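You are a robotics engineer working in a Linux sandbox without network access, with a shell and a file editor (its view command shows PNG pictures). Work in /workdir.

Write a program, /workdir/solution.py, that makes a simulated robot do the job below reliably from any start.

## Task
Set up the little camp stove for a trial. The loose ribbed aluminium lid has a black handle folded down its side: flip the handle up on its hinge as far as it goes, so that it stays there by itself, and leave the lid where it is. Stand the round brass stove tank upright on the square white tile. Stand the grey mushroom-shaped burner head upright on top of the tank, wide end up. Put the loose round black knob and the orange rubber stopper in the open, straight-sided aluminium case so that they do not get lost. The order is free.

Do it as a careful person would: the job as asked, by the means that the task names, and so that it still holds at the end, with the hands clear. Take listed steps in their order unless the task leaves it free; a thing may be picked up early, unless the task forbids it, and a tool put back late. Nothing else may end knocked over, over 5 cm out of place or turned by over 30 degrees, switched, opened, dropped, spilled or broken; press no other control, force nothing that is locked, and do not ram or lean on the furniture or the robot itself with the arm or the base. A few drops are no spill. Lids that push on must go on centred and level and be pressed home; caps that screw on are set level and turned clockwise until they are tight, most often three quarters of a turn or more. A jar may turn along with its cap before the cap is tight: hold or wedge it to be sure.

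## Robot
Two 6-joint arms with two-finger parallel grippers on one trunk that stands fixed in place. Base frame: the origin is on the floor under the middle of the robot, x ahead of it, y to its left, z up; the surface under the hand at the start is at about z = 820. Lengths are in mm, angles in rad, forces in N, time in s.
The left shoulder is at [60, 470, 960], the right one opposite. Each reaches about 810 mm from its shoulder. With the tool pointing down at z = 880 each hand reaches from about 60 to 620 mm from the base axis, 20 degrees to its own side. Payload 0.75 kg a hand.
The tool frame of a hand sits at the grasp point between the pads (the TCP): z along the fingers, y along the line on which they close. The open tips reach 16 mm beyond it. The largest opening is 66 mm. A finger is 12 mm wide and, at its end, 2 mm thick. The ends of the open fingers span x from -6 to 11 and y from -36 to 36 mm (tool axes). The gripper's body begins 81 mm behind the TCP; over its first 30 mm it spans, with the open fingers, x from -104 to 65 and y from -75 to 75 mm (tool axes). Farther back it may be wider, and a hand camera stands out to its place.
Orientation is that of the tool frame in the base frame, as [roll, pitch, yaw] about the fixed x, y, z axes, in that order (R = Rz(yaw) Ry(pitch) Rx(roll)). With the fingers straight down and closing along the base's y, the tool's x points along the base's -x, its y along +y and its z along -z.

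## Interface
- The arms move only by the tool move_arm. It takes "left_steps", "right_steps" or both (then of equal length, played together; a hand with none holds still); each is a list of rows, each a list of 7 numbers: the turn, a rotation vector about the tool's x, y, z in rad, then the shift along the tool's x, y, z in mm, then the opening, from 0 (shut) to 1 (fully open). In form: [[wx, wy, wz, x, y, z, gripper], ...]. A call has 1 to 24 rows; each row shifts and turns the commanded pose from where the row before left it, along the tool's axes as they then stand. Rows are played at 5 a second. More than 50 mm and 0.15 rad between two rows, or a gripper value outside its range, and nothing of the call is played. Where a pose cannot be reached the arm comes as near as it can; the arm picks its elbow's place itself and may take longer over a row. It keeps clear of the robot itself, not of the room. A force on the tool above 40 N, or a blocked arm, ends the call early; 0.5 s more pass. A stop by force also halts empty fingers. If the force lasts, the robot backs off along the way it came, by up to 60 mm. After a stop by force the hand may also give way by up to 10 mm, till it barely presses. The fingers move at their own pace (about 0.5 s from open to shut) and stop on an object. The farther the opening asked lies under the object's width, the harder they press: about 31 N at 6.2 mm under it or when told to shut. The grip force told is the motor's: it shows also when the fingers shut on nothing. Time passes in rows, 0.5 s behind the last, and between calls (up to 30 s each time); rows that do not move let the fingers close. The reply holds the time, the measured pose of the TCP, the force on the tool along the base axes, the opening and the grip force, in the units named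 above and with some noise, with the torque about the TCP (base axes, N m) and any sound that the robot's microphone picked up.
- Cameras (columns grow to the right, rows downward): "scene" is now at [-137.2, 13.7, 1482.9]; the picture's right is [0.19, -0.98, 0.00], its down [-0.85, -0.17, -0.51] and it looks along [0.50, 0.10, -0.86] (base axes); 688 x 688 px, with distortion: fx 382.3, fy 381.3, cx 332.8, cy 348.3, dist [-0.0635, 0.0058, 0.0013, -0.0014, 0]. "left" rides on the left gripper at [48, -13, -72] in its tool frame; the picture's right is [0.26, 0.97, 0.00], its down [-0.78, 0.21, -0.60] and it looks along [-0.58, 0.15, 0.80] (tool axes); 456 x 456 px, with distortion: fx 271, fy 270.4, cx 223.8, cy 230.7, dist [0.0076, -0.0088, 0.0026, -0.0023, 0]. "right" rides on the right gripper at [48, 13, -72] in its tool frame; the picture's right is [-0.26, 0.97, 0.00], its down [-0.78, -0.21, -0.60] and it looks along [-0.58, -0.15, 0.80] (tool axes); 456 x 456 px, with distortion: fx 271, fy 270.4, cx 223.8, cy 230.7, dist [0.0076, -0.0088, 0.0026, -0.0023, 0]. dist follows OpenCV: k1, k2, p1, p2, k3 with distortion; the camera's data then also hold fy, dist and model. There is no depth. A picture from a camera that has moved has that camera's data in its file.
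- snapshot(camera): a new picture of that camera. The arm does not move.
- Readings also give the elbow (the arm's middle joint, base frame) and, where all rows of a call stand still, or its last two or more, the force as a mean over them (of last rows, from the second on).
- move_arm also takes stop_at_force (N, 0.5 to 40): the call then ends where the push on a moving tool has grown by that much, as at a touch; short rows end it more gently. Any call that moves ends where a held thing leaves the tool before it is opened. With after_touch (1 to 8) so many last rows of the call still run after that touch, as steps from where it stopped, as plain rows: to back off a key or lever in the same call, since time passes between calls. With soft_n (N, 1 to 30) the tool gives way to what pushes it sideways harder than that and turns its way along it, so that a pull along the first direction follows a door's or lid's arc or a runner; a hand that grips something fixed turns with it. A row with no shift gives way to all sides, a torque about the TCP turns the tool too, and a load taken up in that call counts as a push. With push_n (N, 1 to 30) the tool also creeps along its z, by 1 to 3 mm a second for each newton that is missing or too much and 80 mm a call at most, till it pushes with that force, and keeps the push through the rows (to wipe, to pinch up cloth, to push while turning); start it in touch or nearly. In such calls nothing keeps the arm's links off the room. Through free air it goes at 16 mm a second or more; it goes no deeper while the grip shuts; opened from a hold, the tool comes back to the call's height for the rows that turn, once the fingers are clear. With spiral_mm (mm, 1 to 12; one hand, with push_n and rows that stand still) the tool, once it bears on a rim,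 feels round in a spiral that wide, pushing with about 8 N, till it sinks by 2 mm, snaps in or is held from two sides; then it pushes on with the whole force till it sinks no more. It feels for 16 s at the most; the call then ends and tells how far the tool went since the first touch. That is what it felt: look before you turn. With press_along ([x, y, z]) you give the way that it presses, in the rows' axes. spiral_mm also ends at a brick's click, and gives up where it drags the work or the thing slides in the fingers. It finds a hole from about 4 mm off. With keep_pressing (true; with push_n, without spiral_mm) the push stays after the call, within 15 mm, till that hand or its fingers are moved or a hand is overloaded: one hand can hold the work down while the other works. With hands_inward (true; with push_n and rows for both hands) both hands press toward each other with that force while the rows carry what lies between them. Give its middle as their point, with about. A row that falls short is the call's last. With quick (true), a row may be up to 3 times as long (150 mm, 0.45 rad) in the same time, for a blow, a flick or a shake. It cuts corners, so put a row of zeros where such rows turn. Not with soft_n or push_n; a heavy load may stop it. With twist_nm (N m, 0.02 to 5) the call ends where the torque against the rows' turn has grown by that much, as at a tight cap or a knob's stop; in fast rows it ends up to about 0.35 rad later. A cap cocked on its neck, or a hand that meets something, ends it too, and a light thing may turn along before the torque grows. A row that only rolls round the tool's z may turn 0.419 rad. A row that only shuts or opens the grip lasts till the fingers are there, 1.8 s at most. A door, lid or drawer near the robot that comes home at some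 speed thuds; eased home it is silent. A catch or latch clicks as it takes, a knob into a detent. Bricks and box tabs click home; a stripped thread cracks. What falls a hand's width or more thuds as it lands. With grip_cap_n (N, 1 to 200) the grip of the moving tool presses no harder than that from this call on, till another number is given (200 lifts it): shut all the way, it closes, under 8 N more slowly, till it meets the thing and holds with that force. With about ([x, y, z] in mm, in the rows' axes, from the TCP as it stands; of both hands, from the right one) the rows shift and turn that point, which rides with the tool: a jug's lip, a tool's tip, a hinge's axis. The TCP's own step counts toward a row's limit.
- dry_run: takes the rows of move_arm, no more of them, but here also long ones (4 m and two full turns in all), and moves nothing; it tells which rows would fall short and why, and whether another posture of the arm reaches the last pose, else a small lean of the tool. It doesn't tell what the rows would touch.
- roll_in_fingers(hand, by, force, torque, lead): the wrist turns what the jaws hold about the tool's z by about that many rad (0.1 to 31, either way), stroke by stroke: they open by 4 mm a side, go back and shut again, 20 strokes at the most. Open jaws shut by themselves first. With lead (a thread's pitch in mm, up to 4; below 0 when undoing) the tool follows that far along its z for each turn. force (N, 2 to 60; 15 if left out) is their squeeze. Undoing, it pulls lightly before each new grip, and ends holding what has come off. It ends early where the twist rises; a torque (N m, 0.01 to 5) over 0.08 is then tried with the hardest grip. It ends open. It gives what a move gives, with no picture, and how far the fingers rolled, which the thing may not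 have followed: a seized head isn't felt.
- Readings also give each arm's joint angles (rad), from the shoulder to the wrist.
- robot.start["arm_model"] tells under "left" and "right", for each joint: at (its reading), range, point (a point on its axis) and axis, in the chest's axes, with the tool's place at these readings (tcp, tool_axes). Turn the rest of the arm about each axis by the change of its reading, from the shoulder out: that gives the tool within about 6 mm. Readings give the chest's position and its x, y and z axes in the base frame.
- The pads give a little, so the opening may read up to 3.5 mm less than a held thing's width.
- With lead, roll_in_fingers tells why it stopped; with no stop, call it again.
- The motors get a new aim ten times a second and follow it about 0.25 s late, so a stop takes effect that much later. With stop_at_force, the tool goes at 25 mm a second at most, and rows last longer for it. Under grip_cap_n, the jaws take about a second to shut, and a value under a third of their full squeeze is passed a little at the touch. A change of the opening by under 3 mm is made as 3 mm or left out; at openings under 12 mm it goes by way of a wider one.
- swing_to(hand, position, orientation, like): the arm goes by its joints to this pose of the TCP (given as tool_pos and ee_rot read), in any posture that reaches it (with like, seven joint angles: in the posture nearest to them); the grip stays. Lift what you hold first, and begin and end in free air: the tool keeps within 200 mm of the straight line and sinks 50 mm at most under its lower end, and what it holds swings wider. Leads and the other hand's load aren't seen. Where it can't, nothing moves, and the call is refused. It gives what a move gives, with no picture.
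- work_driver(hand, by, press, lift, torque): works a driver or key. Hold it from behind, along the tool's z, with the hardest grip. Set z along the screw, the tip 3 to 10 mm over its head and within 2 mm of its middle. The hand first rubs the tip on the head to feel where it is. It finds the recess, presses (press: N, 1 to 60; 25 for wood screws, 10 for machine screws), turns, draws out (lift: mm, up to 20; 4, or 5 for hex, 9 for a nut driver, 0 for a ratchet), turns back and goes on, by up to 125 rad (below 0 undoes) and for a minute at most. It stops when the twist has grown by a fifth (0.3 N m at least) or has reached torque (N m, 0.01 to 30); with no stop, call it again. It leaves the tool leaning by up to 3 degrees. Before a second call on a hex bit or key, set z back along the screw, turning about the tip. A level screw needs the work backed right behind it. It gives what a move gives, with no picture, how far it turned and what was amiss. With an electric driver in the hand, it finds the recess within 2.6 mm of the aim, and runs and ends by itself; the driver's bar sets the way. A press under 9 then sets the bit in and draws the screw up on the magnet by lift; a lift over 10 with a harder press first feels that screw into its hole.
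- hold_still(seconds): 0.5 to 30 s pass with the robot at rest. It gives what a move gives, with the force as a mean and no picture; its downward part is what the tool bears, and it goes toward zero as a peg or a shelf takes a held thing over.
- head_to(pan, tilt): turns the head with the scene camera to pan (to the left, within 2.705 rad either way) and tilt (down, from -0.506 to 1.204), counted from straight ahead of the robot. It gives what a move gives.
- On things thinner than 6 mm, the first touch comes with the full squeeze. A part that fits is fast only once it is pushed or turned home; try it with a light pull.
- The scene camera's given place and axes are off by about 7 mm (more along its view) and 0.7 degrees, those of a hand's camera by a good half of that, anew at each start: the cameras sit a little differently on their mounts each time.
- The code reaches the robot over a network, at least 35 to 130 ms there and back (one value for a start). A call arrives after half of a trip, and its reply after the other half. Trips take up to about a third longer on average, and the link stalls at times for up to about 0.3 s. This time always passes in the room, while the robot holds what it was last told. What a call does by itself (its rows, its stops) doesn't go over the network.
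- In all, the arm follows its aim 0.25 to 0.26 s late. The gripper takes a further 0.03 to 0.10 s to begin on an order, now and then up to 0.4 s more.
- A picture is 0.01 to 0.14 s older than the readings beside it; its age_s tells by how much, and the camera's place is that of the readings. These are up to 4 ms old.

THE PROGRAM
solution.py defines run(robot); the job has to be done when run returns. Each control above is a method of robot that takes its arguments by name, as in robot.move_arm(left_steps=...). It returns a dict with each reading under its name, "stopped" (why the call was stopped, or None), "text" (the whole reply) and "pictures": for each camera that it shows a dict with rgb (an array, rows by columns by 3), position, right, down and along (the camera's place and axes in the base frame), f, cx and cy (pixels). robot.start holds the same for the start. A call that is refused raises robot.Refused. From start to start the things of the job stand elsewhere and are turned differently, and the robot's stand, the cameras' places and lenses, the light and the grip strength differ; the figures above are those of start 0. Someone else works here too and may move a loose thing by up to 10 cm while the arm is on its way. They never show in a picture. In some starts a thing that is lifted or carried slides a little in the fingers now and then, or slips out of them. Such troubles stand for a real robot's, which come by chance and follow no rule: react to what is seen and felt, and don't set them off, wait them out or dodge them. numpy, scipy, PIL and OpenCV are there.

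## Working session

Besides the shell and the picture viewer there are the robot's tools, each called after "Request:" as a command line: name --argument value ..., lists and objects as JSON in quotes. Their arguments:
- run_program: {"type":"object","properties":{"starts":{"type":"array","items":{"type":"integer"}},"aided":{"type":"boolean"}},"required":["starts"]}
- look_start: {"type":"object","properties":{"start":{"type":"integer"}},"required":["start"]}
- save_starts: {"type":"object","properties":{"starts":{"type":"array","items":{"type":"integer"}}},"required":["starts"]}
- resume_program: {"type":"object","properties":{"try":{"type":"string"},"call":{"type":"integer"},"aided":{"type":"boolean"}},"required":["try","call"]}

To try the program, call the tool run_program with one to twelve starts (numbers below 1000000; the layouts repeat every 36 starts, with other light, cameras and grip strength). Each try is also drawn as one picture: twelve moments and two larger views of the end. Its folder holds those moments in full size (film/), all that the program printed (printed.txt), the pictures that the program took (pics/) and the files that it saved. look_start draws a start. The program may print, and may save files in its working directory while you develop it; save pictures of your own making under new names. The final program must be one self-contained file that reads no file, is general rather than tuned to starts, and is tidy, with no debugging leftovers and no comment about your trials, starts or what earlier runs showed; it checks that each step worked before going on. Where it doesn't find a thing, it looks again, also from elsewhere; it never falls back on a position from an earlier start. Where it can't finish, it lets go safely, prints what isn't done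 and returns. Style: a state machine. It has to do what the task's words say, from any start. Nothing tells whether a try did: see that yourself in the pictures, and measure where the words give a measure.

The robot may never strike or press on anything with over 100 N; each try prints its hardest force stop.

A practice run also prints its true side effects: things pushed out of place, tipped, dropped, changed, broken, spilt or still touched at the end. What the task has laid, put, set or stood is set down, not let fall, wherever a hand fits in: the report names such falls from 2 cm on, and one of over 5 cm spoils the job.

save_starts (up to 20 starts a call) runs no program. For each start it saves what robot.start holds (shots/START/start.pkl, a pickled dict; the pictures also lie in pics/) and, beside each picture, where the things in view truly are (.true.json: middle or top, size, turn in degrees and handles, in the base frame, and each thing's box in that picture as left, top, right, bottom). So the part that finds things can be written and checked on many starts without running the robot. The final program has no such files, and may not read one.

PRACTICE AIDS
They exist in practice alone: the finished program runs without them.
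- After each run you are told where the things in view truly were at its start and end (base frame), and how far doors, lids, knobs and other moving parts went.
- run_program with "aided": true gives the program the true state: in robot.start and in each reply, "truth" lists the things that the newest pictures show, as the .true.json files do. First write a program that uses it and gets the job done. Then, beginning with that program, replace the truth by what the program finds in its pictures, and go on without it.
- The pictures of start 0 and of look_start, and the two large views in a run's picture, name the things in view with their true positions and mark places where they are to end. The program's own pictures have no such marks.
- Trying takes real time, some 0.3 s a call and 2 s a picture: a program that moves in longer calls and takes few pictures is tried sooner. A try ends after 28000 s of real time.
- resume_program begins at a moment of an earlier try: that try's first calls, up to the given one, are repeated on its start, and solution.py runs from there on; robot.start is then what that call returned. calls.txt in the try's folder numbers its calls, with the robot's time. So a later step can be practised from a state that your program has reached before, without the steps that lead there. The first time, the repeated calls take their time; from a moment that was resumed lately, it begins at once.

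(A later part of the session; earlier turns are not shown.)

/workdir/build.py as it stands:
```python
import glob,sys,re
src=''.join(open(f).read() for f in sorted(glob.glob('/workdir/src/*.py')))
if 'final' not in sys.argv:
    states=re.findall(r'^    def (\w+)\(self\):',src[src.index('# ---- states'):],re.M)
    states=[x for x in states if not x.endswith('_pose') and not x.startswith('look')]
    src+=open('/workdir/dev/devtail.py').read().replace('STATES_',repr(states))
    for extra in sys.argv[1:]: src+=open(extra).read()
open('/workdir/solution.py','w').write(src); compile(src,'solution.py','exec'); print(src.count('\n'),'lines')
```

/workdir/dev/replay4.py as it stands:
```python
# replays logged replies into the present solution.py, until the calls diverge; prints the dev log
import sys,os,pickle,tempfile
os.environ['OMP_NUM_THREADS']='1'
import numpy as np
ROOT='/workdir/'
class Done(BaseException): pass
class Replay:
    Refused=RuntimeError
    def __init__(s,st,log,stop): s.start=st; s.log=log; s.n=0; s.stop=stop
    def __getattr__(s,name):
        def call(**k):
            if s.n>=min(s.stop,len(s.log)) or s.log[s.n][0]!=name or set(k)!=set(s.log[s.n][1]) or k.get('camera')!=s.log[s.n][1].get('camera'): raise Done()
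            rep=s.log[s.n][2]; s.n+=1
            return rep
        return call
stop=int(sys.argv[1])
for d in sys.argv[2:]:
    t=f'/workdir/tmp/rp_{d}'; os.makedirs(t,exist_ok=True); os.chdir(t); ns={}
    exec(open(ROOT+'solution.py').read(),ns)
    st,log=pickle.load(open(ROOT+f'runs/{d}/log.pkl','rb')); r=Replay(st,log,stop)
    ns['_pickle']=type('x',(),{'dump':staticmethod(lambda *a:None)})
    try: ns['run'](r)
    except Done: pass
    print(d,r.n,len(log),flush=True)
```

```bash
cd /workdir && (python3 dev/replay4.py 113 022_start2040 >/dev/null; grep 'grip' tmp/rp_022_start2040/log.txt | tail -10) & (cd /workdir; python3 dev/replay4.py 10 022_start2049;  grep -v '^    #' tmp/rp_022_start2049/log.txt | tail -12) ; wait; cat /workdir/dev/x5.py
```

```text
calls 6 t 30.3 real 15 cpu 16
022_start2049 6 303
#0 t=0 cpu=1 BEGIN 
  #0 look scene:  ; he91 MISSING case
  #0 look left: ti0 ta10 li15 st8 he11 ; ca91 MISSING lid
  #0 look right: ta21 kn38 ; ta100 kn98 MISSING lid
#0 t=0 cpu=9 SURVEY 
  #4 look scene:  ; he89
    strap True open 0.8 yaw -168.0 true None None None
#4 t=20.1 cpu=15 CHOOSE 
   est  ti[470.8 376.7 823. ] ta[331.2 -36.3 853. ] li[ 444.1 -148.8  848.3] ca[427.1 128.3 857.5] st[286.5 120.4 832.8] kn[ 298.7 -149.9  829. ] he[337.2 301.9 845. ]
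#4 t=20.1 cpu=16 APPROACH tank
   plan 2.0 left tile [-61.8   8.6]
  #23 look left: li74 st100 kn96 grip [ 1.8 -0.1  4.1] tilt 0.4 sup 0.96
  #28 look left: ti100 grip [1.8 0.  4.2] tilt 0.5 sup 0.94
  #30 look left: ti100 grip [1.6 0.  4.3] tilt 0.3 sup 0.84
  #53 look right: li74 ; li75 grip [ 2.7  0.2 17.3] tilt 4.5 sup 0.97
  #58 look right:  grip [ 2.5  0.1 17.6] tilt 0.2 sup 0.97

# staged drops, to practise the recovery
import os as _os
_play=Arm.play; _st={'done':False}
def _target(robot):
    return ('tank','head','knob','stopper','head','tank')[int(round(sum(robot.start['left_tool_pos'])*10))%6]
def _playx(self,steps,**o):
    if self.held and self.held.name==_target(self.robot) and not _st['done'] and len(steps)>6 and norm(sum(s.p for s in steps)[:2])>60:
        _st['done']=True; k=len(steps)//2; rows=[[float(v) for v in (*turn_of(s.R),*s.p,0 if i<k else min(1,(self.gap+6)/66))] for i,s in enumerate(steps[:24])]
        for r in rows[k+3:]: r[6]=0.0
        rep=self.robot.move_arm(**{f'{self.side}_steps':rows}); self.read(rep); print('STAGED DROP',self.held.name,rep['stopped'],self.gap)
        if self.gap>1: self.play([Pose(np.zeros(3))]*3)
        if not self.grips(self.held): raise Trouble('staged slip')
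        return
    return _play(self,steps,**o)
Arm.play=_playx
_ch=Job.choose
def _choose(self):
    if _st['done'] and self.placed(_target(self.robot)): print('placed; undone',self.undone()); return None
    return _ch(self)
_choose.__name__='choose'; Job.choose=_choose
Job.view_handle=lambda self:None
```

```bash
cd /workdir && python3 build.py dev/x5.py
```

```text
1790 lines
```

Request:
run_program --starts '[1050,1053,1068,1091,1092,1093,1094,1095]' --aided true

```text
start 1050: the program ran to its end; ended at 538 s after 291 calls; force stops 0; side effects: ribbed tin handle was not taken as far as it goes; picture: runs/023_start1050/film.png
truly, at the start (base frame, mm): stove case handle middle [388.0, -211.0, 860.0], turned to -0.0 degrees (shut 0.0, open 90.0); stove knob middle [318.0, -254.0, 829.0], turned -155.0 degrees; ribbed stove case middle [447.0, 42.0, 857.0], turned -39.0 degrees; rubber stopper middle [335.0, 46.0, 833.0], turned -152.0 degrees; small brass stove tank middle [419.0, -88.0, 853.0], turned 94.0 degrees; glue drip tile middle [450.0, 198.0, 823.0], turned 169.0 degrees; stove burner head middle [349.0, 236.0, 845.0], turned 6.0 degrees; ribbed stove case cover middle [440.0, -200.0, 849.0], turned -90.0 degrees; brass hand pump middle [580.0, -30.0, 830.0], turned 90.0 degrees; filler cap middle [613.0, 297.0, 968.0], turned -90.0 degrees; pump plunger middle [580.0, -100.0, 830.0], slid to 0.0 (shut 0.0, open 90.0); wire brush middle [500.0, -420.0, 840.0], turned -82.0 degrees
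truly, at the end (base frame, mm): stove case handle middle [388.0, -211.0, 860.0], turned to -0.0 degrees (shut 0.0, open 90.0); stove knob middle [457.0, 36.0, 833.0], turned -115.0 degrees; ribbed stove case middle [446.0, 43.0, 857.0], turned -40.0 degrees; rubber stopper middle [453.0, 76.0, 837.0], turned 167.0 degrees; small brass stove tank middle [452.0, 197.0, 859.0], turned 123.0 degrees; glue drip tile middle [450.0, 198.0, 823.0], turned 169.0 degrees; stove burner head middle [453.0, 197.0, 917.0], turned 165.0 degrees; wire brush middle [500.0, -420.0, 840.0], turned -82.0 degrees; ribbed stove case cover middle [440.0, -200.0, 849.0], turned -90.0 degrees; filler cap middle [613.0, 297.0, 968.0], turned -90.0 degrees
truly, parts that move: stove case handle turns from 0 (shut) to 90 (open) degrees: -0 at the start, -0 to -0 on the way, -0 at the end; pump plunger slides from 0 (shut) to 90 (open) mm: 0 at the start, 0 to 0 on the way, 0 at the end; lighter trigger slides from 0 (shut) to 9 (open) mm: -0 at the start, -0 to -0 on the way, -0 at the end; fuel valve wheel turns from 0 (shut) to 180 (open) degrees: 0 at the start, 0 to 0 on the way, 0 at the end; lantern bail turns from 0 (shut) to 160 (open) degrees: -0 at the start, -0 to -0 on the way, -0 at the end
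approach: something has moved
STAGED DROP head None 0.0
carry: staged slip
recover: row 1 steps farther than a row can; nothing moved
placed; undone []
not done: the lid's handle is not seen at its stop
calls 290 t 537.7 real 842 cpu 140

start 1053: the program ran to its end; ended at 293 s after 156 calls; force stops 0; side effects: ribbed tin handle was not taken as far as it goes; picture: runs/023_start1053/film.png
truly, at the start (base frame, mm): stove case handle middle [338.0, -211.0, 860.0], turned to -0.0 degrees (shut 0.0, open 90.0); stove knob middle [254.0, -181.0, 829.0], turned 102.0 degrees; ribbed stove case middle [384.0, -11.0, 857.0], turned -7.0 degrees; rubber stopper middle [271.0, -3.0, 833.0], turned 142.0 degrees; small brass stove tank middle [250.0, -78.0, 853.0], turned -9.0 degrees; glue drip tile middle [295.0, 230.0, 823.0], turned 117.0 degrees; stove burner head middle [357.0, 118.0, 845.0], turned -113.0 degrees; ribbed stove case cover middle [390.0, -200.0, 849.0], turned -90.0 degrees; wire brush middle [450.0, -420.0, 840.0], turned -82.0 degrees; pump plunger middle [530.0, -100.0, 830.0], slid to 0.0 (shut 0.0, open 90.0); brass hand pump middle [530.0, -30.0, 830.0], turned 90.0 degrees; lighter trigger middle [574.0, -109.0, 829.0], slid to -0.0 (shut 0.0, open 9.0); long gas lighter middle [586.0, -133.0, 829.0], turned -90.0 degrees; fuel valve wheel middle [654.0, 224.0, 989.0], turned to 0.0 degrees (shut 0.0, open 180.0); looped generator tube middle [630.0, 296.0, 1069.0], turned -90.0 degrees; lantern mantle middle [651.0, 281.0, 1088.0], turned -90.0 degrees
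truly, at the end (base frame, mm): stove case handle middle [338.0, -211.0, 860.0], turned to -0.0 degrees (shut 0.0, open 90.0); stove knob middle [385.0, 2.0, 833.0], turned 100.0 degrees; ribbed stove case middle [385.0, -11.0, 857.0], turned -7.0 degrees; rubber stopper middle [390.0, -11.0, 855.0], turned -30.0 degrees; small brass stove tank middle [296.0, 229.0, 859.0], turned 17.0 degrees; glue drip tile middle [295.0, 230.0, 823.0], turned 117.0 degrees; stove burner head middle [357.0, 118.0, 845.0], turned -113.0 degrees; wire brush middle [450.0, -420.0, 840.0], turned -82.0 degrees; ribbed stove case cover middle [390.0, -200.0, 849.0], turned -90.0 degrees; filler cap middle [563.0, 297.0, 968.0], turned -90.0 degrees; looped generator tube middle [630.0, 296.0, 1069.0], turned -90.0 degrees; lantern mantle middle [651.0, 324.0, 1089.0], turned -90.0 degrees; lantern mantle middle [651.0, 281.0, 1088.0], turned -90.0 degrees
truly, parts that move: stove case handle turns from 0 (shut) to 90 (open) degrees: -0 at the start, -0 to -0 on the way, -0 at the end; pump plunger slides from 0 (shut) to 90 (open) mm: 0 at the start, 0 to 0 on the way, 0 at the end; lighter trigger slides from 0 (shut) to 9 (open) mm: -0 at the start, -0 to -0 on the way, -0 at the end; fuel valve wheel turns from 0 (shut) to 180 (open) degrees: 0 at the start, 0 to 0 on the way, 0 at the end; generator jam nut turns from 0 (shut) to 1440 (open) degrees: 0 at the start, 0 to 0 on the way, 0 at the end; lantern bail turns from 0 (shut) to 160 (open) degrees: -0 at the start, -0 to -0 on the way, -0 at the end
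STAGED DROP stopper None 0.0
carry: staged slip
recover: row 1 steps farther than a row can; nothing moved
placed; undone ['head']
not done: the head is not seen in its place (tank)
not done: the lid's handle is not seen at its stop
calls 155 t 292.5 real 485 cpu 80

start 1068: the program ran to its end; ended at 334 s after 182 calls; force stops 0; side effects: ribbed tin handle was not taken as far as it goes; picture: runs/023_start1068/film.png
truly, at the start (base frame, mm): stove case handle middle [388.0, -111.0, 860.0], turned to -0.0 degrees (shut 0.0, open 90.0); stove knob middle [340.0, -157.0, 829.0], turned 66.0 degrees; ribbed stove case middle [460.0, 111.0, 857.0], turned -130.0 degrees; rubber stopper middle [313.0, 117.0, 833.0], turned -115.0 degrees; small brass stove tank middle [315.0, 34.0, 853.0], turned -118.0 degrees; glue drip tile middle [333.0, 361.0, 823.0], turned -33.0 degrees; stove burner head middle [312.0, 184.0, 845.0], turned 47.0 degrees; ribbed stove case cover middle [440.0, -100.0, 849.0], turned -90.0 degrees; brass hand pump middle [580.0, 70.0, 830.0], turned 90.0 degrees; pump plunger middle [580.0, 0.0, 830.0], slid to 0.0 (shut 0.0, open 90.0); filler cap middle [613.0, 397.0, 968.0], turned -90.0 degrees; wire brush middle [500.0, -320.0, 840.0], turned -82.0 degrees; lighter trigger middle [624.0, -9.0, 829.0], slid to -0.0 (shut 0.0, open 9.0); long gas lighter middle [636.0, -33.0, 829.0], turned -90.0 degrees; fuel valve wheel middle [704.0, 324.0, 989.0], turned to 0.0 degrees (shut 0.0, open 180.0); looped generator tube middle [680.0, 396.0, 1069.0], turned -90.0 degrees
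truly, at the end (base frame, mm): stove case handle middle [388.0, -111.0, 860.0], turned to -0.0 degrees (shut 0.0, open 90.0); stove knob middle [340.0, -157.0, 829.0], turned 66.0 degrees; ribbed stove case middle [460.0, 111.0, 857.0], turned -130.0 degrees; rubber stopper middle [313.0, 117.0, 833.0], turned -115.0 degrees; small brass stove tank middle [333.0, 360.0, 859.0], turned -118.0 degrees; glue drip tile middle [333.0, 361.0, 823.0], turned -33.0 degrees; stove burner head middle [312.0, 184.0, 845.0], turned 47.0 degrees; wire brush middle [500.0, -320.0, 840.0], turned -82.0 degrees; filler cap middle [613.0, 397.0, 968.0], turned -90.0 degrees; ribbed stove case cover middle [440.0, -100.0, 849.0], turned -90.0 degrees; looped generator tube middle [680.0, 396.0, 1069.0], turned -90.0 degrees
truly, parts that move: stove case handle turns from 0 (shut) to 90 (open) degrees: -0 at the start, -0 to -0 on the way, -0 at the end; pump plunger slides from 0 (shut) to 90 (open) mm: 0 at the start, 0 to 0 on the way, 0 at the end; lighter trigger slides from 0 (shut) to 9 (open) mm: -0 at the start, -0 to -0 on the way, -0 at the end; fuel valve wheel turns from 0 (shut) to 180 (open) degrees: 0 at the start, 0 to 0 on the way, 0 at the end; lantern bail turns from 0 (shut) to 160 (open) degrees: -0 at the start, -0 to -0 on the way, -0 at the end
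STAGED DROP tank None 0.0
carry: staged slip
recover: row 1 steps farther than a row can; nothing moved
placed; undone ['knob', 'stopper', 'head']
not done: the knob is not seen in its place (case)
not done: the stopper is not seen in its place (case)
not done: the head is not seen in its place (tank)
not done: the lid's handle is not seen at its stop
calls 181 t 334.3 real 578 cpu 95

start 1091: the program ran to its end; ended at 321 s after 168 calls; force stops 0; side effects: ribbed tin handle was not taken as far as it goes; picture: runs/023_start1091/film.png
truly, at the start (base frame, mm): stove case handle middle [388.0, -211.0, 860.0], turned to -0.0 degrees (shut 0.0, open 90.0); stove knob middle [310.0, -221.0, 829.0], turned 173.0 degrees; ribbed stove case middle [464.0, 50.0, 857.0], turned -119.0 degrees; rubber stopper middle [298.0, -25.0, 833.0], turned 98.0 degrees; small brass stove tank middle [328.0, -103.0, 853.0], turned -31.0 degrees; glue drip tile middle [403.0, 300.0, 823.0], turned -75.0 degrees; stove burner head middle [353.0, 125.0, 845.0], turned -84.0 degrees; ribbed stove case cover middle [440.0, -200.0, 849.0], turned -90.0 degrees; brass hand pump middle [580.0, -30.0, 830.0], turned 90.0 degrees; filler cap middle [613.0, 297.0, 968.0], turned -90.0 degrees; pump plunger middle [580.0, -100.0, 830.0], slid to 0.0 (shut 0.0, open 90.0); wire brush middle [500.0, -420.0, 840.0], turned -82.0 degrees
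truly, at the end (base frame, mm): stove case handle middle [388.0, -211.0, 860.0], turned to -0.0 degrees (shut 0.0, open 90.0); stove knob middle [310.0, -221.0, 829.0], turned 173.0 degrees; ribbed stove case middle [474.0, 50.0, 857.0], turned -120.0 degrees; rubber stopper middle [298.0, -25.0, 833.0], turned 98.0 degrees; small brass stove tank middle [403.0, 300.0, 859.0], turned 37.0 degrees; glue drip tile middle [403.0, 300.0, 823.0], turned -75.0 degrees; stove burner head middle [354.0, 127.0, 845.0], turned -84.0 degrees; wire brush middle [500.0, -420.0, 840.0], turned -82.0 degrees; ribbed stove case cover middle [440.0, -200.0, 849.0], turned -90.0 degrees; filler cap middle [613.0, 297.0, 968.0], turned -90.0 degrees
truly, parts that move: stove case handle turns from 0 (shut) to 90 (open) degrees: -0 at the start, -0 to -0 on the way, -0 at the end; pump plunger slides from 0 (shut) to 90 (open) mm: 0 at the start, 0 to 0 on the way, 0 at the end; lighter trigger slides from 0 (shut) to 9 (open) mm: -0 at the start, -0 to -0 on the way, -0 at the end; fuel valve wheel turns from 0 (shut) to 180 (open) degrees: 0 at the start, 0 to 0 on the way, 0 at the end; lantern bail turns from 0 (shut) to 160 (open) degrees: -0 at the start, -0 to -0 on the way, -0 at the end; generator jam nut turns from 0 (shut) to 1440 (open) degrees: 0 at the start, 0 to 0 on the way, 0 at the end
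STAGED DROP tank None 0.0
carry: staged slip
recover: row 1 steps farther than a row can; nothing moved
set_down: something has moved
placed; undone ['knob', 'stopper', 'head']
not done: the knob is not seen in its place (case)
not done: the stopper is not seen in its place (case)
not done: the head is not seen in its place (tank)
not done: the lid's handle is not seen at its stop
calls 167 t 321.3 real 555 cpu 88

start 1092: the program ran to its end; ended at 422 s after 224 calls; force stops 0; side effects: ribbed tin handle was not taken as far as it goes; picture: runs/023_start1092/film.png
truly, at the start (base frame, mm): stove case handle middle [338.0, -161.0, 860.0], turned to -0.0 degrees (shut 0.0, open 90.0); stove knob middle [245.0, -111.0, 829.0], turned 48.0 degrees; ribbed stove case middle [441.0, 8.0, 857.0], turned 87.0 degrees; rubber stopper middle [360.0, 162.0, 833.0], turned 138.0 degrees; small brass stove tank middle [247.0, -34.0, 853.0], turned 93.0 degrees; glue drip tile middle [334.0, 335.0, 823.0], turned -158.0 degrees; stove burner head middle [247.0, 142.0, 845.0], turned -25.0 degrees; ribbed stove case cover middle [390.0, -150.0, 849.0], turned -90.0 degrees; pump plunger middle [530.0, -50.0, 830.0], slid to 0.0 (shut 0.0, open 90.0); brass hand pump middle [530.0, 20.0, 830.0], turned 90.0 degrees; filler cap middle [563.0, 347.0, 968.0], turned -90.0 degrees; lighter trigger middle [574.0, -59.0, 829.0], slid to -0.0 (shut 0.0, open 9.0); long gas lighter middle [586.0, -83.0, 829.0], turned -90.0 degrees; fuel valve wheel middle [654.0, 274.0, 989.0], turned to 0.0 degrees (shut 0.0, open 180.0); wire brush middle [450.0, -370.0, 840.0], turned -82.0 degrees; looped generator tube middle [630.0, 346.0, 1069.0], turned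 -90.0 degrees
truly, at the end (base frame, mm): stove case handle middle [338.0, -161.0, 860.0], turned to -0.0 degrees (shut 0.0, open 90.0); stove knob middle [450.0, -4.0, 833.0], turned 78.0 degrees; ribbed stove case middle [443.0, 6.0, 857.0], turned 84.0 degrees; rubber stopper middle [446.0, 35.0, 837.0], turned 111.0 degrees; small brass stove tank middle [335.0, 334.0, 859.0], turned 136.0 degrees; glue drip tile middle [334.0, 335.0, 823.0], turned -158.0 degrees; stove burner head middle [335.0, 334.0, 917.0], turned -18.0 degrees; wire brush middle [450.0, -370.0, 840.0], turned -82.0 degrees; filler cap middle [563.0, 347.0, 968.0], turned -90.0 degrees; ribbed stove case cover middle [390.0, -150.0, 849.0], turned -90.0 degrees; looped generator tube middle [630.0, 346.0, 1069.0], turned -90.0 degrees; generator jam nut middle [642.0, 344.0, 1023.0], turned to 0.0 degrees (shut 0.0, open 1440.0); lantern mantle middle [651.0, 374.0, 1089.0], turned -90.0 degrees; lantern mantle middle [651.0, 331.0, 1088.0], turned -90.0 degrees; pressure lantern middle [640.0, 350.0, 1052.0], turned -90.0 degrees; fuel valve wheel middle [654.0, 274.0, 989.0], turned to 0.0 degrees (shut 0.0, open 180.0)
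truly, parts that move: stove case handle turns from 0 (shut) to 90 (open) degrees: -0 at the start, -0 to -0 on the way, -0 at the end; pump plunger slides from 0 (shut) to 90 (open) mm: 0 at the start, 0 to 0 on the way, 0 at the end; lighter trigger slides from 0 (shut) to 9 (open) mm: -0 at the start, -0 to -0 on the way, -0 at the end; fuel valve wheel turns from 0 (shut) to 180 (open) degrees: 0 at the start, 0 to 0 on the way, 0 at the end; generator jam nut turns from 0 (shut) to 1440 (open) degrees: 0 at the start, 0 to 0 on the way, 0 at the end; lantern bail turns from 0 (shut) to 160 (open) degrees: -0 at the start, -0 to -0 on the way, -0 at the end
STAGED DROP head None 0.0
carry: staged slip
recover: row 1 steps farther than a row can; nothing moved
carry: the left arm stopped: stopped in row 12 (left hand): the held thing left the tool; the commanded pose is now the measured one
placed; undone []
not done: the lid's handle is not seen at its stop
calls 223 t 422.0 real 717 cpu 124

start 1093: the program ran to its end; ended at 343 s after 190 calls; force stops 0; side effects: ribbed tin handle was not taken as far as it goes; picture: runs/023_start1093/film.png
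truly, at the start (base frame, mm): stove case handle middle [388.0, -211.0, 860.0], turned to -0.0 degrees (shut 0.0, open 90.0); stove knob middle [324.0, -213.0, 829.0], turned -87.0 degrees; ribbed stove case middle [476.0, 47.0, 857.0], turned 14.0 degrees; rubber stopper middle [366.0, -18.0, 833.0], turned 70.0 degrees; small brass stove tank middle [335.0, -115.0, 853.0], turned 88.0 degrees; glue drip tile middle [403.0, 276.0, 823.0], turned 100.0 degrees; stove burner head middle [300.0, 35.0, 845.0], turned -79.0 degrees; ribbed stove case cover middle [440.0, -200.0, 849.0], turned -90.0 degrees; wire brush middle [500.0, -420.0, 840.0], turned -82.0 degrees; pump plunger middle [580.0, -100.0, 830.0], slid to 0.0 (shut 0.0, open 90.0); brass hand pump middle [580.0, -30.0, 830.0], turned 90.0 degrees; lighter trigger middle [624.0, -109.0, 829.0], slid to -0.0 (shut 0.0, open 9.0); long gas lighter middle [636.0, -133.0, 829.0], turned -90.0 degrees
truly, at the end (base frame, mm): stove case handle middle [388.0, -211.0, 860.0], turned to -0.0 degrees (shut 0.0, open 90.0); stove knob middle [480.0, 40.0, 833.0], turned 152.0 degrees; ribbed stove case middle [474.0, 49.0, 857.0], turned 15.0 degrees; rubber stopper middle [481.0, 42.0, 855.0], turned 91.0 degrees; small brass stove tank middle [403.0, 275.0, 859.0], turned 123.0 degrees; glue drip tile middle [403.0, 276.0, 823.0], turned 100.0 degrees; stove burner head middle [300.0, 35.0, 845.0], turned -79.0 degrees; wire brush middle [500.0, -420.0, 840.0], turned -82.0 degrees; ribbed stove case cover middle [440.0, -200.0, 849.0], turned -90.0 degrees; filler cap middle [613.0, 297.0, 968.0], turned -90.0 degrees
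truly, parts that move: stove case handle turns from 0 (shut) to 90 (open) degrees: -0 at the start, -0 to -0 on the way, -0 at the end; pump plunger slides from 0 (shut) to 90 (open) mm: 0 at the start, 0 to 0 on the way, 0 at the end; lighter trigger slides from 0 (shut) to 9 (open) mm: -0 at the start, -0 to -0 on the way, -0 at the end; fuel valve wheel turns from 0 (shut) to 180 (open) degrees: 0 at the start, 0 to 0 on the way, 0 at the end; lantern bail turns from 0 (shut) to 160 (open) degrees: -0 at the start, -0 to -0 on the way, -0 at the end; generator jam nut turns from 0 (shut) to 1440 (open) degrees: 0 at the start, 0 to 0 on the way, 0 at the end
STAGED DROP stopper None 0.0
carry: staged slip
placed; undone ['head']
not done: the head is not seen in its place (tank)
not done: the lid's handle is not seen at its stop
calls 190 t 342.6 real 545 cpu 81

start 1094: the program ran to its end; ended at 216 s after 122 calls; force stops 0; side effects: ribbed tin handle was not taken as far as it goes; picture: runs/023_start1094/film.png
truly, at the start (base frame, mm): stove case handle middle [338.0, -111.0, 860.0], turned to -0.0 degrees (shut 0.0, open 90.0); stove knob middle [245.0, -116.0, 829.0], turned -35.0 degrees; ribbed stove case middle [429.0, 86.0, 857.0], turned -80.0 degrees; rubber stopper middle [293.0, 62.0, 833.0], turned -105.0 degrees; small brass stove tank middle [274.0, -22.0, 853.0], turned 144.0 degrees; glue drip tile middle [404.0, 281.0, 823.0], turned 60.0 degrees; stove burner head middle [283.0, 160.0, 845.0], turned 71.0 degrees; ribbed stove case cover middle [390.0, -100.0, 849.0], turned -90.0 degrees; brass hand pump middle [530.0, 70.0, 830.0], turned 90.0 degrees; pump plunger middle [530.0, 0.0, 830.0], slid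 to 0.0 (shut 0.0, open 90.0); wire brush middle [450.0, -320.0, 840.0], turned -82.0 degrees; lighter trigger middle [574.0, -9.0, 829.0], slid to -0.0 (shut 0.0, open 9.0); long gas lighter middle [586.0, -33.0, 829.0], turned -90.0 degrees
truly, at the end (base frame, mm): stove case handle middle [338.0, -111.0, 860.0], turned to -0.0 degrees (shut 0.0, open 90.0); stove knob middle [436.0, 83.0, 833.0], turned -69.0 degrees; ribbed stove case middle [429.0, 86.0, 857.0], turned -80.0 degrees; rubber stopper middle [293.0, 62.0, 833.0], turned -105.0 degrees; small brass stove tank middle [405.0, 280.0, 859.0], turned 160.0 degrees; glue drip tile middle [404.0, 281.0, 823.0], turned 60.0 degrees; stove burner head middle [283.0, 160.0, 845.0], turned 71.0 degrees; wire brush middle [450.0, -320.0, 840.0], turned -82.0 degrees; filler cap middle [563.0, 397.0, 968.0], turned -90.0 degrees; looped generator tube middle [630.0, 396.0, 1069.0], turned -90.0 degrees; lantern mantle middle [651.0, 424.0, 1089.0], turned -90.0 degrees; lantern mantle middle [651.0, 381.0, 1088.0], turned -90.0 degrees; ribbed stove case cover middle [390.0, -100.0, 849.0], turned -90.0 degrees; pressure lantern middle [640.0, 400.0, 1052.0], turned -90.0 degrees; fuel valve wheel middle [654.0, 324.0, 989.0], turned to 0.0 degrees (shut 0.0, open 180.0); lantern bail middle [670.0, 358.0, 1003.0], turned to -0.0 degrees (shut 0.0, open 160.0)
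truly, parts that move: stove case handle turns from 0 (shut) to 90 (open) degrees: -0 at the start, -0 to -0 on the way, -0 at the end; pump plunger slides from 0 (shut) to 90 (open) mm: 0 at the start, 0 to 0 on the way, 0 at the end; lighter trigger slides from 0 (shut) to 9 (open) mm: -0 at the start, -0 to -0 on the way, -0 at the end; fuel valve wheel turns from 0 (shut) to 180 (open) degrees: 0 at the start, 0 to 0 on the way, 0 at the end; lantern bail turns from 0 (shut) to 160 (open) degrees: -0 at the start, -0 to -0 on the way, -0 at the end
STAGED DROP knob None 0.0
carry: staged slip
recover: row 1 steps farther than a row can; nothing moved
placed; undone ['stopper', 'head']
not done: the stopper is not seen in its place (case)
not done: the head is not seen in its place (tank)
not done: the lid's handle is not seen at its stop
calls 121 t 215.9 real 334 cpu 56

start 1095: the program ran to its end; ended at 521 s after 287 calls; force stops 1, the hardest at 40 N; side effects: ribbed tin handle was not taken as far as it goes; picture: runs/023_start1095/film.png
truly, at the start (base frame, mm): stove case handle middle [338.0, -161.0, 860.0], turned to -0.0 degrees (shut 0.0, open 90.0); stove knob middle [256.0, -191.0, 829.0], turned 149.0 degrees; ribbed stove case middle [425.0, 28.0, 857.0], turned 5.0 degrees; rubber stopper middle [272.0, 41.0, 833.0], turned -87.0 degrees; small brass stove tank middle [288.0, -30.0, 853.0], turned 134.0 degrees; glue drip tile middle [427.0, 170.0, 823.0], turned -149.0 degrees; stove burner head middle [273.0, 188.0, 845.0], turned -125.0 degrees; ribbed stove case cover middle [390.0, -150.0, 849.0], turned -90.0 degrees; brass hand pump middle [530.0, 20.0, 830.0], turned 90.0 degrees; pump plunger middle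 [530.0, -50.0, 830.0], slid to 0.0 (shut 0.0, open 90.0); wire brush middle [450.0, -370.0, 840.0], turned -82.0 degrees; filler cap middle [563.0, 347.0, 968.0], turned -90.0 degrees; lighter trigger middle [574.0, -59.0, 829.0], slid to -0.0 (shut 0.0, open 9.0); long gas lighter middle [586.0, -83.0, 829.0], turned -90.0 degrees; fuel valve wheel middle [654.0, 274.0, 989.0], turned to 0.0 degrees (shut 0.0, open 180.0); looped generator tube middle [630.0, 346.0, 1069.0], turned -90.0 degrees
truly, at the end (base frame, mm): stove case handle middle [338.0, -161.0, 860.0], turned to -0.0 degrees (shut 0.0, open 90.0); stove knob middle [443.0, 42.0, 833.0], turned 158.0 degrees; ribbed stove case middle [426.0, 29.0, 857.0], turned 3.0 degrees; rubber stopper middle [426.0, 9.0, 837.0], turned -114.0 degrees; small brass stove tank middle [430.0, 170.0, 859.0], turned 54.0 degrees; glue drip tile middle [427.0, 170.0, 823.0], turned -149.0 degrees; stove burner head middle [431.0, 169.0, 917.0], turned -101.0 degrees; wire brush middle [450.0, -370.0, 840.0], turned -82.0 degrees; filler cap middle [563.0, 347.0, 968.0], turned -90.0 degrees; ribbed stove case cover middle [390.0, -150.0, 849.0], turned -90.0 degrees; looped generator tube middle [630.0, 346.0, 1069.0], turned -90.0 degrees; lantern mantle middle [651.0, 374.0, 1089.0], turned -90.0 degrees; lantern mantle middle [651.0, 331.0, 1088.0], turned -90.0 degrees; pressure lantern middle [640.0, 350.0, 1052.0], turned -90.0 degrees; fuel valve wheel middle [654.0, 274.0, 989.0], turned to 0.0 degrees (shut 0.0, open 180.0); lantern bail middle [670.0, 308.0, 1003.0], turned to -0.0 degrees (shut 0.0, open 160.0)
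truly, parts that move: stove case handle turns from 0 (shut) to 90 (open) degrees: -0 at the start, -0 to -0 on the way, -0 at the end; pump plunger slides from 0 (shut) to 90 (open) mm: 0 at the start, 0 to 0 on the way, 0 at the end; lighter trigger slides from 0 (shut) to 9 (open) mm: -0 at the start, -0 to -0 on the way, -0 at the end; fuel valve wheel turns from 0 (shut) to 180 (open) degrees: 0 at the start, 0 to 0 on the way, 0 at the end; generator jam nut turns from 0 (shut) to 1440 (open) degrees: 0 at the start, 0 to 0 on the way, 0 at the end; lantern bail turns from 0 (shut) to 160 (open) degrees: -0 at the start, -0 to -0 on the way, -0 at the end
approach: the knob does not lie as it seemed to
release: the right arm stopped: stopped in row 3 (right hand): the force on the tool passed its limit at 40 N (the readings are from after the stop); the commanded pose is now the measured one
STAGED DROP head None 0.0
carry: staged slip
recover: row 1 steps farther than a row can; nothing moved
placed; undone []
not done: the lid's handle is not seen at its stop
calls 286 t 520.5 real 785 cpu 132
```

```bash
cd /workdir && wc -l src/*.py && cat src/c_arm.py
```

```text
  374 src/a_shapes.py
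  182 src/b_picture.py
  262 src/c_arm.py
  250 src/d_world.py
  241 src/e_plans.py
  393 src/f_job.py
 1702 total
# ---------------------------------------------------------------- arms

class Trouble(Exception):
    """A step did not work; the job goes on from a fresh look."""


def lofted(step, across, *sections):
    """Points over the sides of a solid, from its sections (z, x0, x1, y0, y1) in falling z."""
    sections = np.array(sections, float)
    z = np.linspace(sections[0, 0], sections[-1, 0], 2 + int(np.ptp(sections[:, 0]) / step))
    x0, x1, y0, y1 = (np.interp(-z, -sections[:, 0], column) for column in sections.T[1:])
    square = grid(*[np.linspace(0, 1, across)] * 2)
    u, v = square[(abs(square - 0.5) > 0.49).any(1)].T[:, :, None]
    return np.stack([x0 + u * (x1 - x0), y0 + v * (y1 - y0), z + 0 * u], -1).reshape(-1, 3)


def paired(points, gap):
    """The points of one finger, measured from its pad, for both fingers."""
    one = points + [0, gap / 2, 0]
    return [one, one * [1, -1, 1]]


def steps_along(poses):
    return [a.inverse() @ b for a, b in zip(poses, poses[1:])]


TIP = np.array([3.0, 0.0, 16.4])
WIDEST = 66.0
WEDGE = (16.4, -1.8, 7.9, 0, 2.3), (-35, -20.5, 18.3, 5, 24), (-57, -28.5, 18, 7, 25)
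KNUCKLE = (-35, 0, 18.3, 5, 24), (-42, 0, 24, 6, 25), (-54, 0, 25, 7, 25), (-66, -20, 20, 7, 25)
FINGER = [np.r_[lofted(3.5, 2, *WEDGE), lofted(12, 3, *WEDGE)], lofted(4, 2, *KNUCKLE)]
FINGER_EDGES = [np.linspace((8.4, 3.37, 13.84), (15.57, 18.48, -21.41), 24),
                np.linspace((-2.76, 0.18, 13.79), (-21.07, 5.25, -36.71), 24),
                np.linspace((5.95, -0.09, 16.38), (0.14, -0.09, 16.43), 6)]
PALM = np.r_[lofted(30, 9, (-81, -25, 25, -75, 75), (-111, -25, 25, -75, 75)),
             lofted(35, 4, (-100, -104, -58, -24, 24), (-135, -104, -58, -24, 24)),
             lofted(40, 3, (-115, -40, 40, -40, 40), (-235, -35, 35, -35, 35))]
CAMERA_BOX = lofted(25, 5, (-68, 43, 67, -12, 12), (-92, 43, 67, -12, 12))


class Arm:
    """An arm with its hand and camera. Its error is what the readings miss: six joint offsets, a
    shift of the base, and a last nudge of the hand that changes with posture and load."""
    LENGTH, REACH = 606.0, 584.0  # from the shoulder to the wrist: stretched, and as used
    WRIST = 200.0  # from the wrist to the grasp point
    ROLL = 2.6

    def __init__(self, robot, side):
        self.robot, self.side = robot, side
        model, chest = robot.start["arm_model"][side], np.array(robot.start["chest position"])
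        self.joints = [i for i, axis in enumerate(model["axis"]) if any(axis)]
        self.zero = np.array(model["at"])[self.joints]
        self.axes = unit(np.array(model["axis"])[self.joints])
        self.points = np.array(model["point"])[self.joints] + chest
        self.tool = Pose(model["tcp"] + chest, squared_up(np.array(model["tool_axes"]).T))
        self.shoulder = self.points[1]
        self.error = np.zeros(15)
        self.opening, self.held = WIDEST, None
        self.read(robot.start)
        self.q_seen = self.aim = self.q  # the joints at the last look, and as they are commanded
        self.trail = np.zeros(6)  # the part of the command's lead that friction takes up
        told = Picture(robot.start["pictures"][side]).told
        self.mount = self.told_mount = self.chain(self.q)[0].inverse() @ told
        self.mount_cov = None

    def read(self, reply):
        axes = Rotation.from_euler("xyz", reply[f"{self.side}_ee_rot"]).as_matrix()
        angles = np.array(reply[f"{self.side}_joint angles"])[self.joints]
        self.q = self.solve(Pose(reply[f"{self.side}_tool_pos"], axes), angles, np.zeros(15))
        self.gap = reply[f"{self.side}_finger_gap"]

    def chain(self, q):
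        """The tool's pose at joint angles q, how each joint nudges it, and the joints' places."""
        link, axes, points = Pose(np.zeros(3)), [], []
        for axis, point, R in zip(self.axes, self.points, turn(self.axes * (q - self.zero)[:, None])):
            axes.append(link.R @ axis)
            points.append(link.out(point))
            link = link @ Pose(point - R @ point, R)
        tool = link @ self.tool
        return tool, np.c_[np.cross(axes, tool.p - points), axes].T, np.array(points)

    def hand_at(self, q, error):
        """The hand's true pose, and how each part of the error nudges it."""
        tool, jacobian, _ = self.chain(q + error[:6])
        return tool.shifted(error[6:9]).nudged(error[9:]), np.c_[jacobian, np.eye(6, 3), np.eye(6)]

    @property
    def hand(self):
        return self.hand_at(self.q, self.error)[0]

    def solve(self, goal, q, error):
        scale = np.repeat([1.0, self.WRIST], 3)
        for _ in range(30):
            hand, jacobian = self.hand_at(q, error)
            miss = scale * np.r_[goal.p - hand.p, turn_of(goal.R @ hand.R.T)]
            if norm(miss) < 0.02:
                break
            rows = scale[:, None] * jacobian[:, :6]
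            step = np.linalg.solve(rows.T @ rows + 10 * np.eye(6), rows.T @ miss)
            q = q + step * min(1, 0.4 / abs(step).max())
        return q

    def stretch(self, places, axes):
        return norm(places - self.WRIST * axes[..., 2] - self.shoulder)

    def bend(self, places, axes):
        """By how much the fingers point more steeply down than the forearm; at zero the wrist flips."""
        wrist, fingers = places - self.WRIST * axes[..., 2] - self.shoulder, axes[..., 2]
        forearm = np.arccos(np.minimum(norm(wrist) / self.LENGTH, 1)) - np.arcsin(unit(wrist)[..., 2])
        return np.arctan2(-fingers[..., 2], (fingers[..., :2] * unit(wrist[..., :2])).sum(-1)) - forearm

    def radial(self, places):
        return bearing(places - self.shoulder)

    def reachable(self, pose):
        """The pose, drawn level towards the shoulder as far as the reach demands."""
        wrist = pose.p - self.WRIST * pose.R[:, 2] - self.shoulder
        level = np.sqrt(max(self.REACH ** 2 - wrist[2] ** 2, 0))
        return pose.shifted(-unit(wrist * [1, 1, 0]) * over(norm(wrist[:2]), level))

    def cloud(self, gap):
        """Points over the hand, in its own frame."""
        camera = CAMERA_BOX + [0, self.told_mount.p[1], 0]
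        return np.concatenate([*paired(np.concatenate(FINGER), gap), PALM, camera])

    def balls(self):
        """Balls that cover the arm and the hand: middles and radii."""
        shoulder, elbow, wrist = self.chain(self.q + self.error[:6])[2][[1, 2, 4]]
        links = np.r_[np.linspace(shoulder, elbow, 12), np.linspace(elbow, wrist, 12)]
        hand = self.hand.out(self.cloud(self.gap)[::3])
        sizes = np.where(self.hand.into(hand)[:, 2] < -60, 20, 6)
        return np.r_[links, hand], np.r_[np.full(len(links), 45), sizes]

    # ---- motion

    def line(self, start, goal, pace):
        """Poses along a straight way, eased at both ends, at most pace mm apart."""
        ends = np.array([np.r_[pose.p, hand_angles(pose.R)] for pose in (start, goal)])
        ends[:, 3] = wrapped(ends[:, 3] - self.radial(ends[:, :3]))
        span = ends[1] - ends[0]
        turning = norm(span[3:]) + abs(np.diff(self.radial(ends[:, :3]))[0])
        count = int(1.5 * max(norm(span[:3]) / pace, turning / 0.11)) + 1
        t = np.linspace(0, 1, count + 1)[1:, None]
        way = ends[0] + t * t * (3 - 2 * t) * span
        axes = hand_axes(way[:, 3] + self.radial(way[:, :3]), way[:, 4], way[:, 5])
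        return [self.reachable(Pose(place, R)) for place, R in zip(way[:, :3], axes)]

    def play(self, steps, **options):
        """Plays steps of the command. Tells whether the arm could take all their poses."""
        reached = True
        rows = [[float(v) for v in (*turn_of(step.R), *step.p, self.opening / WIDEST)] for step in steps]
        for first in range(0, len(rows), 24):
            reply = self.robot.move_arm(**{f"{self.side}_steps": rows[first:first + 24]}, **options)
            self.read(reply)
            if reply["stopped"]:
                self.aim, self.trail = self.q, np.zeros(6)
                raise Trouble(f"the {self.side} arm stopped: {reply['stopped']}")
            if self.held and not self.grips(self.held):
                raise Trouble(f"the {self.held.name} has slipped from the fingers")
            reached &= "out of reach" not in reply["text"]
        return reached

    def grips(self, thing):
        return thing.hold.width - 7 < self.gap < thing.hold.width + 3

    def friction(self, pose):
        """How far each joint trails its command; the shoulder does so more the farther it reaches."""
        out = norm((pose.p - self.WRIST * pose.R[:, 2] - self.shoulder)[:2])
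        return np.array([1.5, 3 + out / 30, 5, 1.8, 2.5, 1.3]) / 1000

    def follow(self, path, **options):
        """Takes the true hand along a path; each joint's command leads by what it trails."""
        before, q, trail = self.q, self.q, self.trail
        commands, wound = [self.chain(q + trail)[0]], self.aim - q - trail
        for pose in path:
            step, most = self.solve(pose, q, self.error) - q, self.friction(pose)
            q, trail = q + step, np.clip(trail + step * most / 0.0012, -most, most)
            commands.append(self.chain(q + trail)[0])
        reached = self.play(steps_along(commands + commands[-1:]), **options)
        lead = q + trail - self.q
        moving = (self.q - before) * np.sign(lead) > 0.001
        self.trail = np.where(moving, np.sign(lead) * most, np.clip(lead, -most, most))
        lasting = reached * np.exp(-(norm(self.q - before) / 0.1) ** 2)
        self.aim = self.q + self.trail + np.clip(lasting * (wound + lead - self.trail), -0.06, 0.06)

    def go(self, goal, pace=30, within=4.0, tries=3):
        """Goes straight to a pose and corrects what friction leaves. Returns the last miss."""
        goal, miss = self.reachable(goal), np.inf
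        for left in range(tries, -1, -1):
            self.follow(self.line(self.hand, goal, pace))
            before, miss = miss, norm(goal.p - self.hand.p)
            overshot, blocked = miss > before + 2, miss > 6 and abs(miss - before) < 1.5
            if miss < within or blocked or left == 1 and not overshot:
                break
        return miss

    def ease(self):
        """Takes the command back to where the joints are, so that the motors stop straining."""
        commands = [self.chain(q)[0] for q in np.linspace(self.aim, self.q, 4)]
        self.aim, self.trail = self.q, np.zeros(6)
        self.play(steps_along(commands))

    def open_to(self, opening):
        self.opening = min(opening, WIDEST)
        self.play([Pose(np.zeros(3))] * 3)

    # ---- what the hand's camera shows of the hand itself

    def finger_edges(self, eye):
        points, normals = [], []
        for line in FINGER_EDGES:
            for edge, inside in zip(paired(line, self.gap), paired(np.array([-5, 8, -30]), self.gap)):
                normal = unit(np.cross(edge[-1] - edge[0], eye - edge))
                points.append(edge)
                normals.append(normal * np.sign(((edge - inside) * normal).sum(1))[:, None])
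        return np.concatenate(points), np.concatenate(normals)

    def find_mount(self, picture):
        """Fits the camera's place on the hand to the edges of the empty fingers."""
        picture.pose = self.mount
        points, normals = self.finger_edges(self.mount.p)
        if self.mount_cov is None:
            shifts = grid(*[np.linspace(-15, 15, 27)] * 3)
            scores = sum(picture.darker_inside(points - shifts[:, None], normals, apart) for apart in (1.5, 3))
            self.mount = self.mount.shifted(shifts[(scores.mean(1) - 0.0002 * norm(shifts) ** 2).argmax()])
            self.mount_cov = np.diag([2.5] * 3 + [0.004] * 3) ** 2

        def measure(change, spread):
            picture.pose = self.mount.nudged(change)
            edges = picture.edges(points, normals, spread)
            return [(-nudge_rows(points, edges.gains, picture.pose.p), edges)]

        change, self.mount_cov = refine(self.mount_cov, measure, (2.5, 1.5, 1, 1))
        self.mount = self.mount.nudged(change)

    def mask_fingers(self, picture):
        for part in FINGER:
            for finger in paired(part, self.gap):
                picture.mask_hull(self.mount.into(finger))

    def find_grip(self, picture):
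        """Fits the held thing's pose in the hand; seeks it wider if it has slid. Tells success."""
        thing, picture.pose = self.held, self.mount
        grip, support = picture.fit(thing, Pose(thing.grip.p, thing.grip_axes), [2, 1, 2, 0.02, 0.06, 0.02])
        if support < 0.6:
            points, normals, _ = picture.outline(thing, thing.grip)

            def cost(slides):
                axes = turn(slides[:, 3:] * [0, 1, 0])
                moved = carried(points - thing.grip.p, thing.grip.p + slides[:, :3], axes)
                return -picture.edge_score(picture.project(moved), normals)

            slide = minimise(cost, [-15, -1, -6, -0.5], [15, 1, 22, 0.5])[1]
            slid = thing.grip.nudged(np.r_[slide[:3], 0, slide[3], 0])
            slid, slid_support = picture.fit(thing, slid, [4, 1, 4, 0.03, 0.15, 0.03])
            if slid_support > max(support, 0.45):
                grip, support, thing.grip_axes = slid, slid_support, slid.R
        if support > 0.45:
            thing.grip = grip
        return support > 0.45
```

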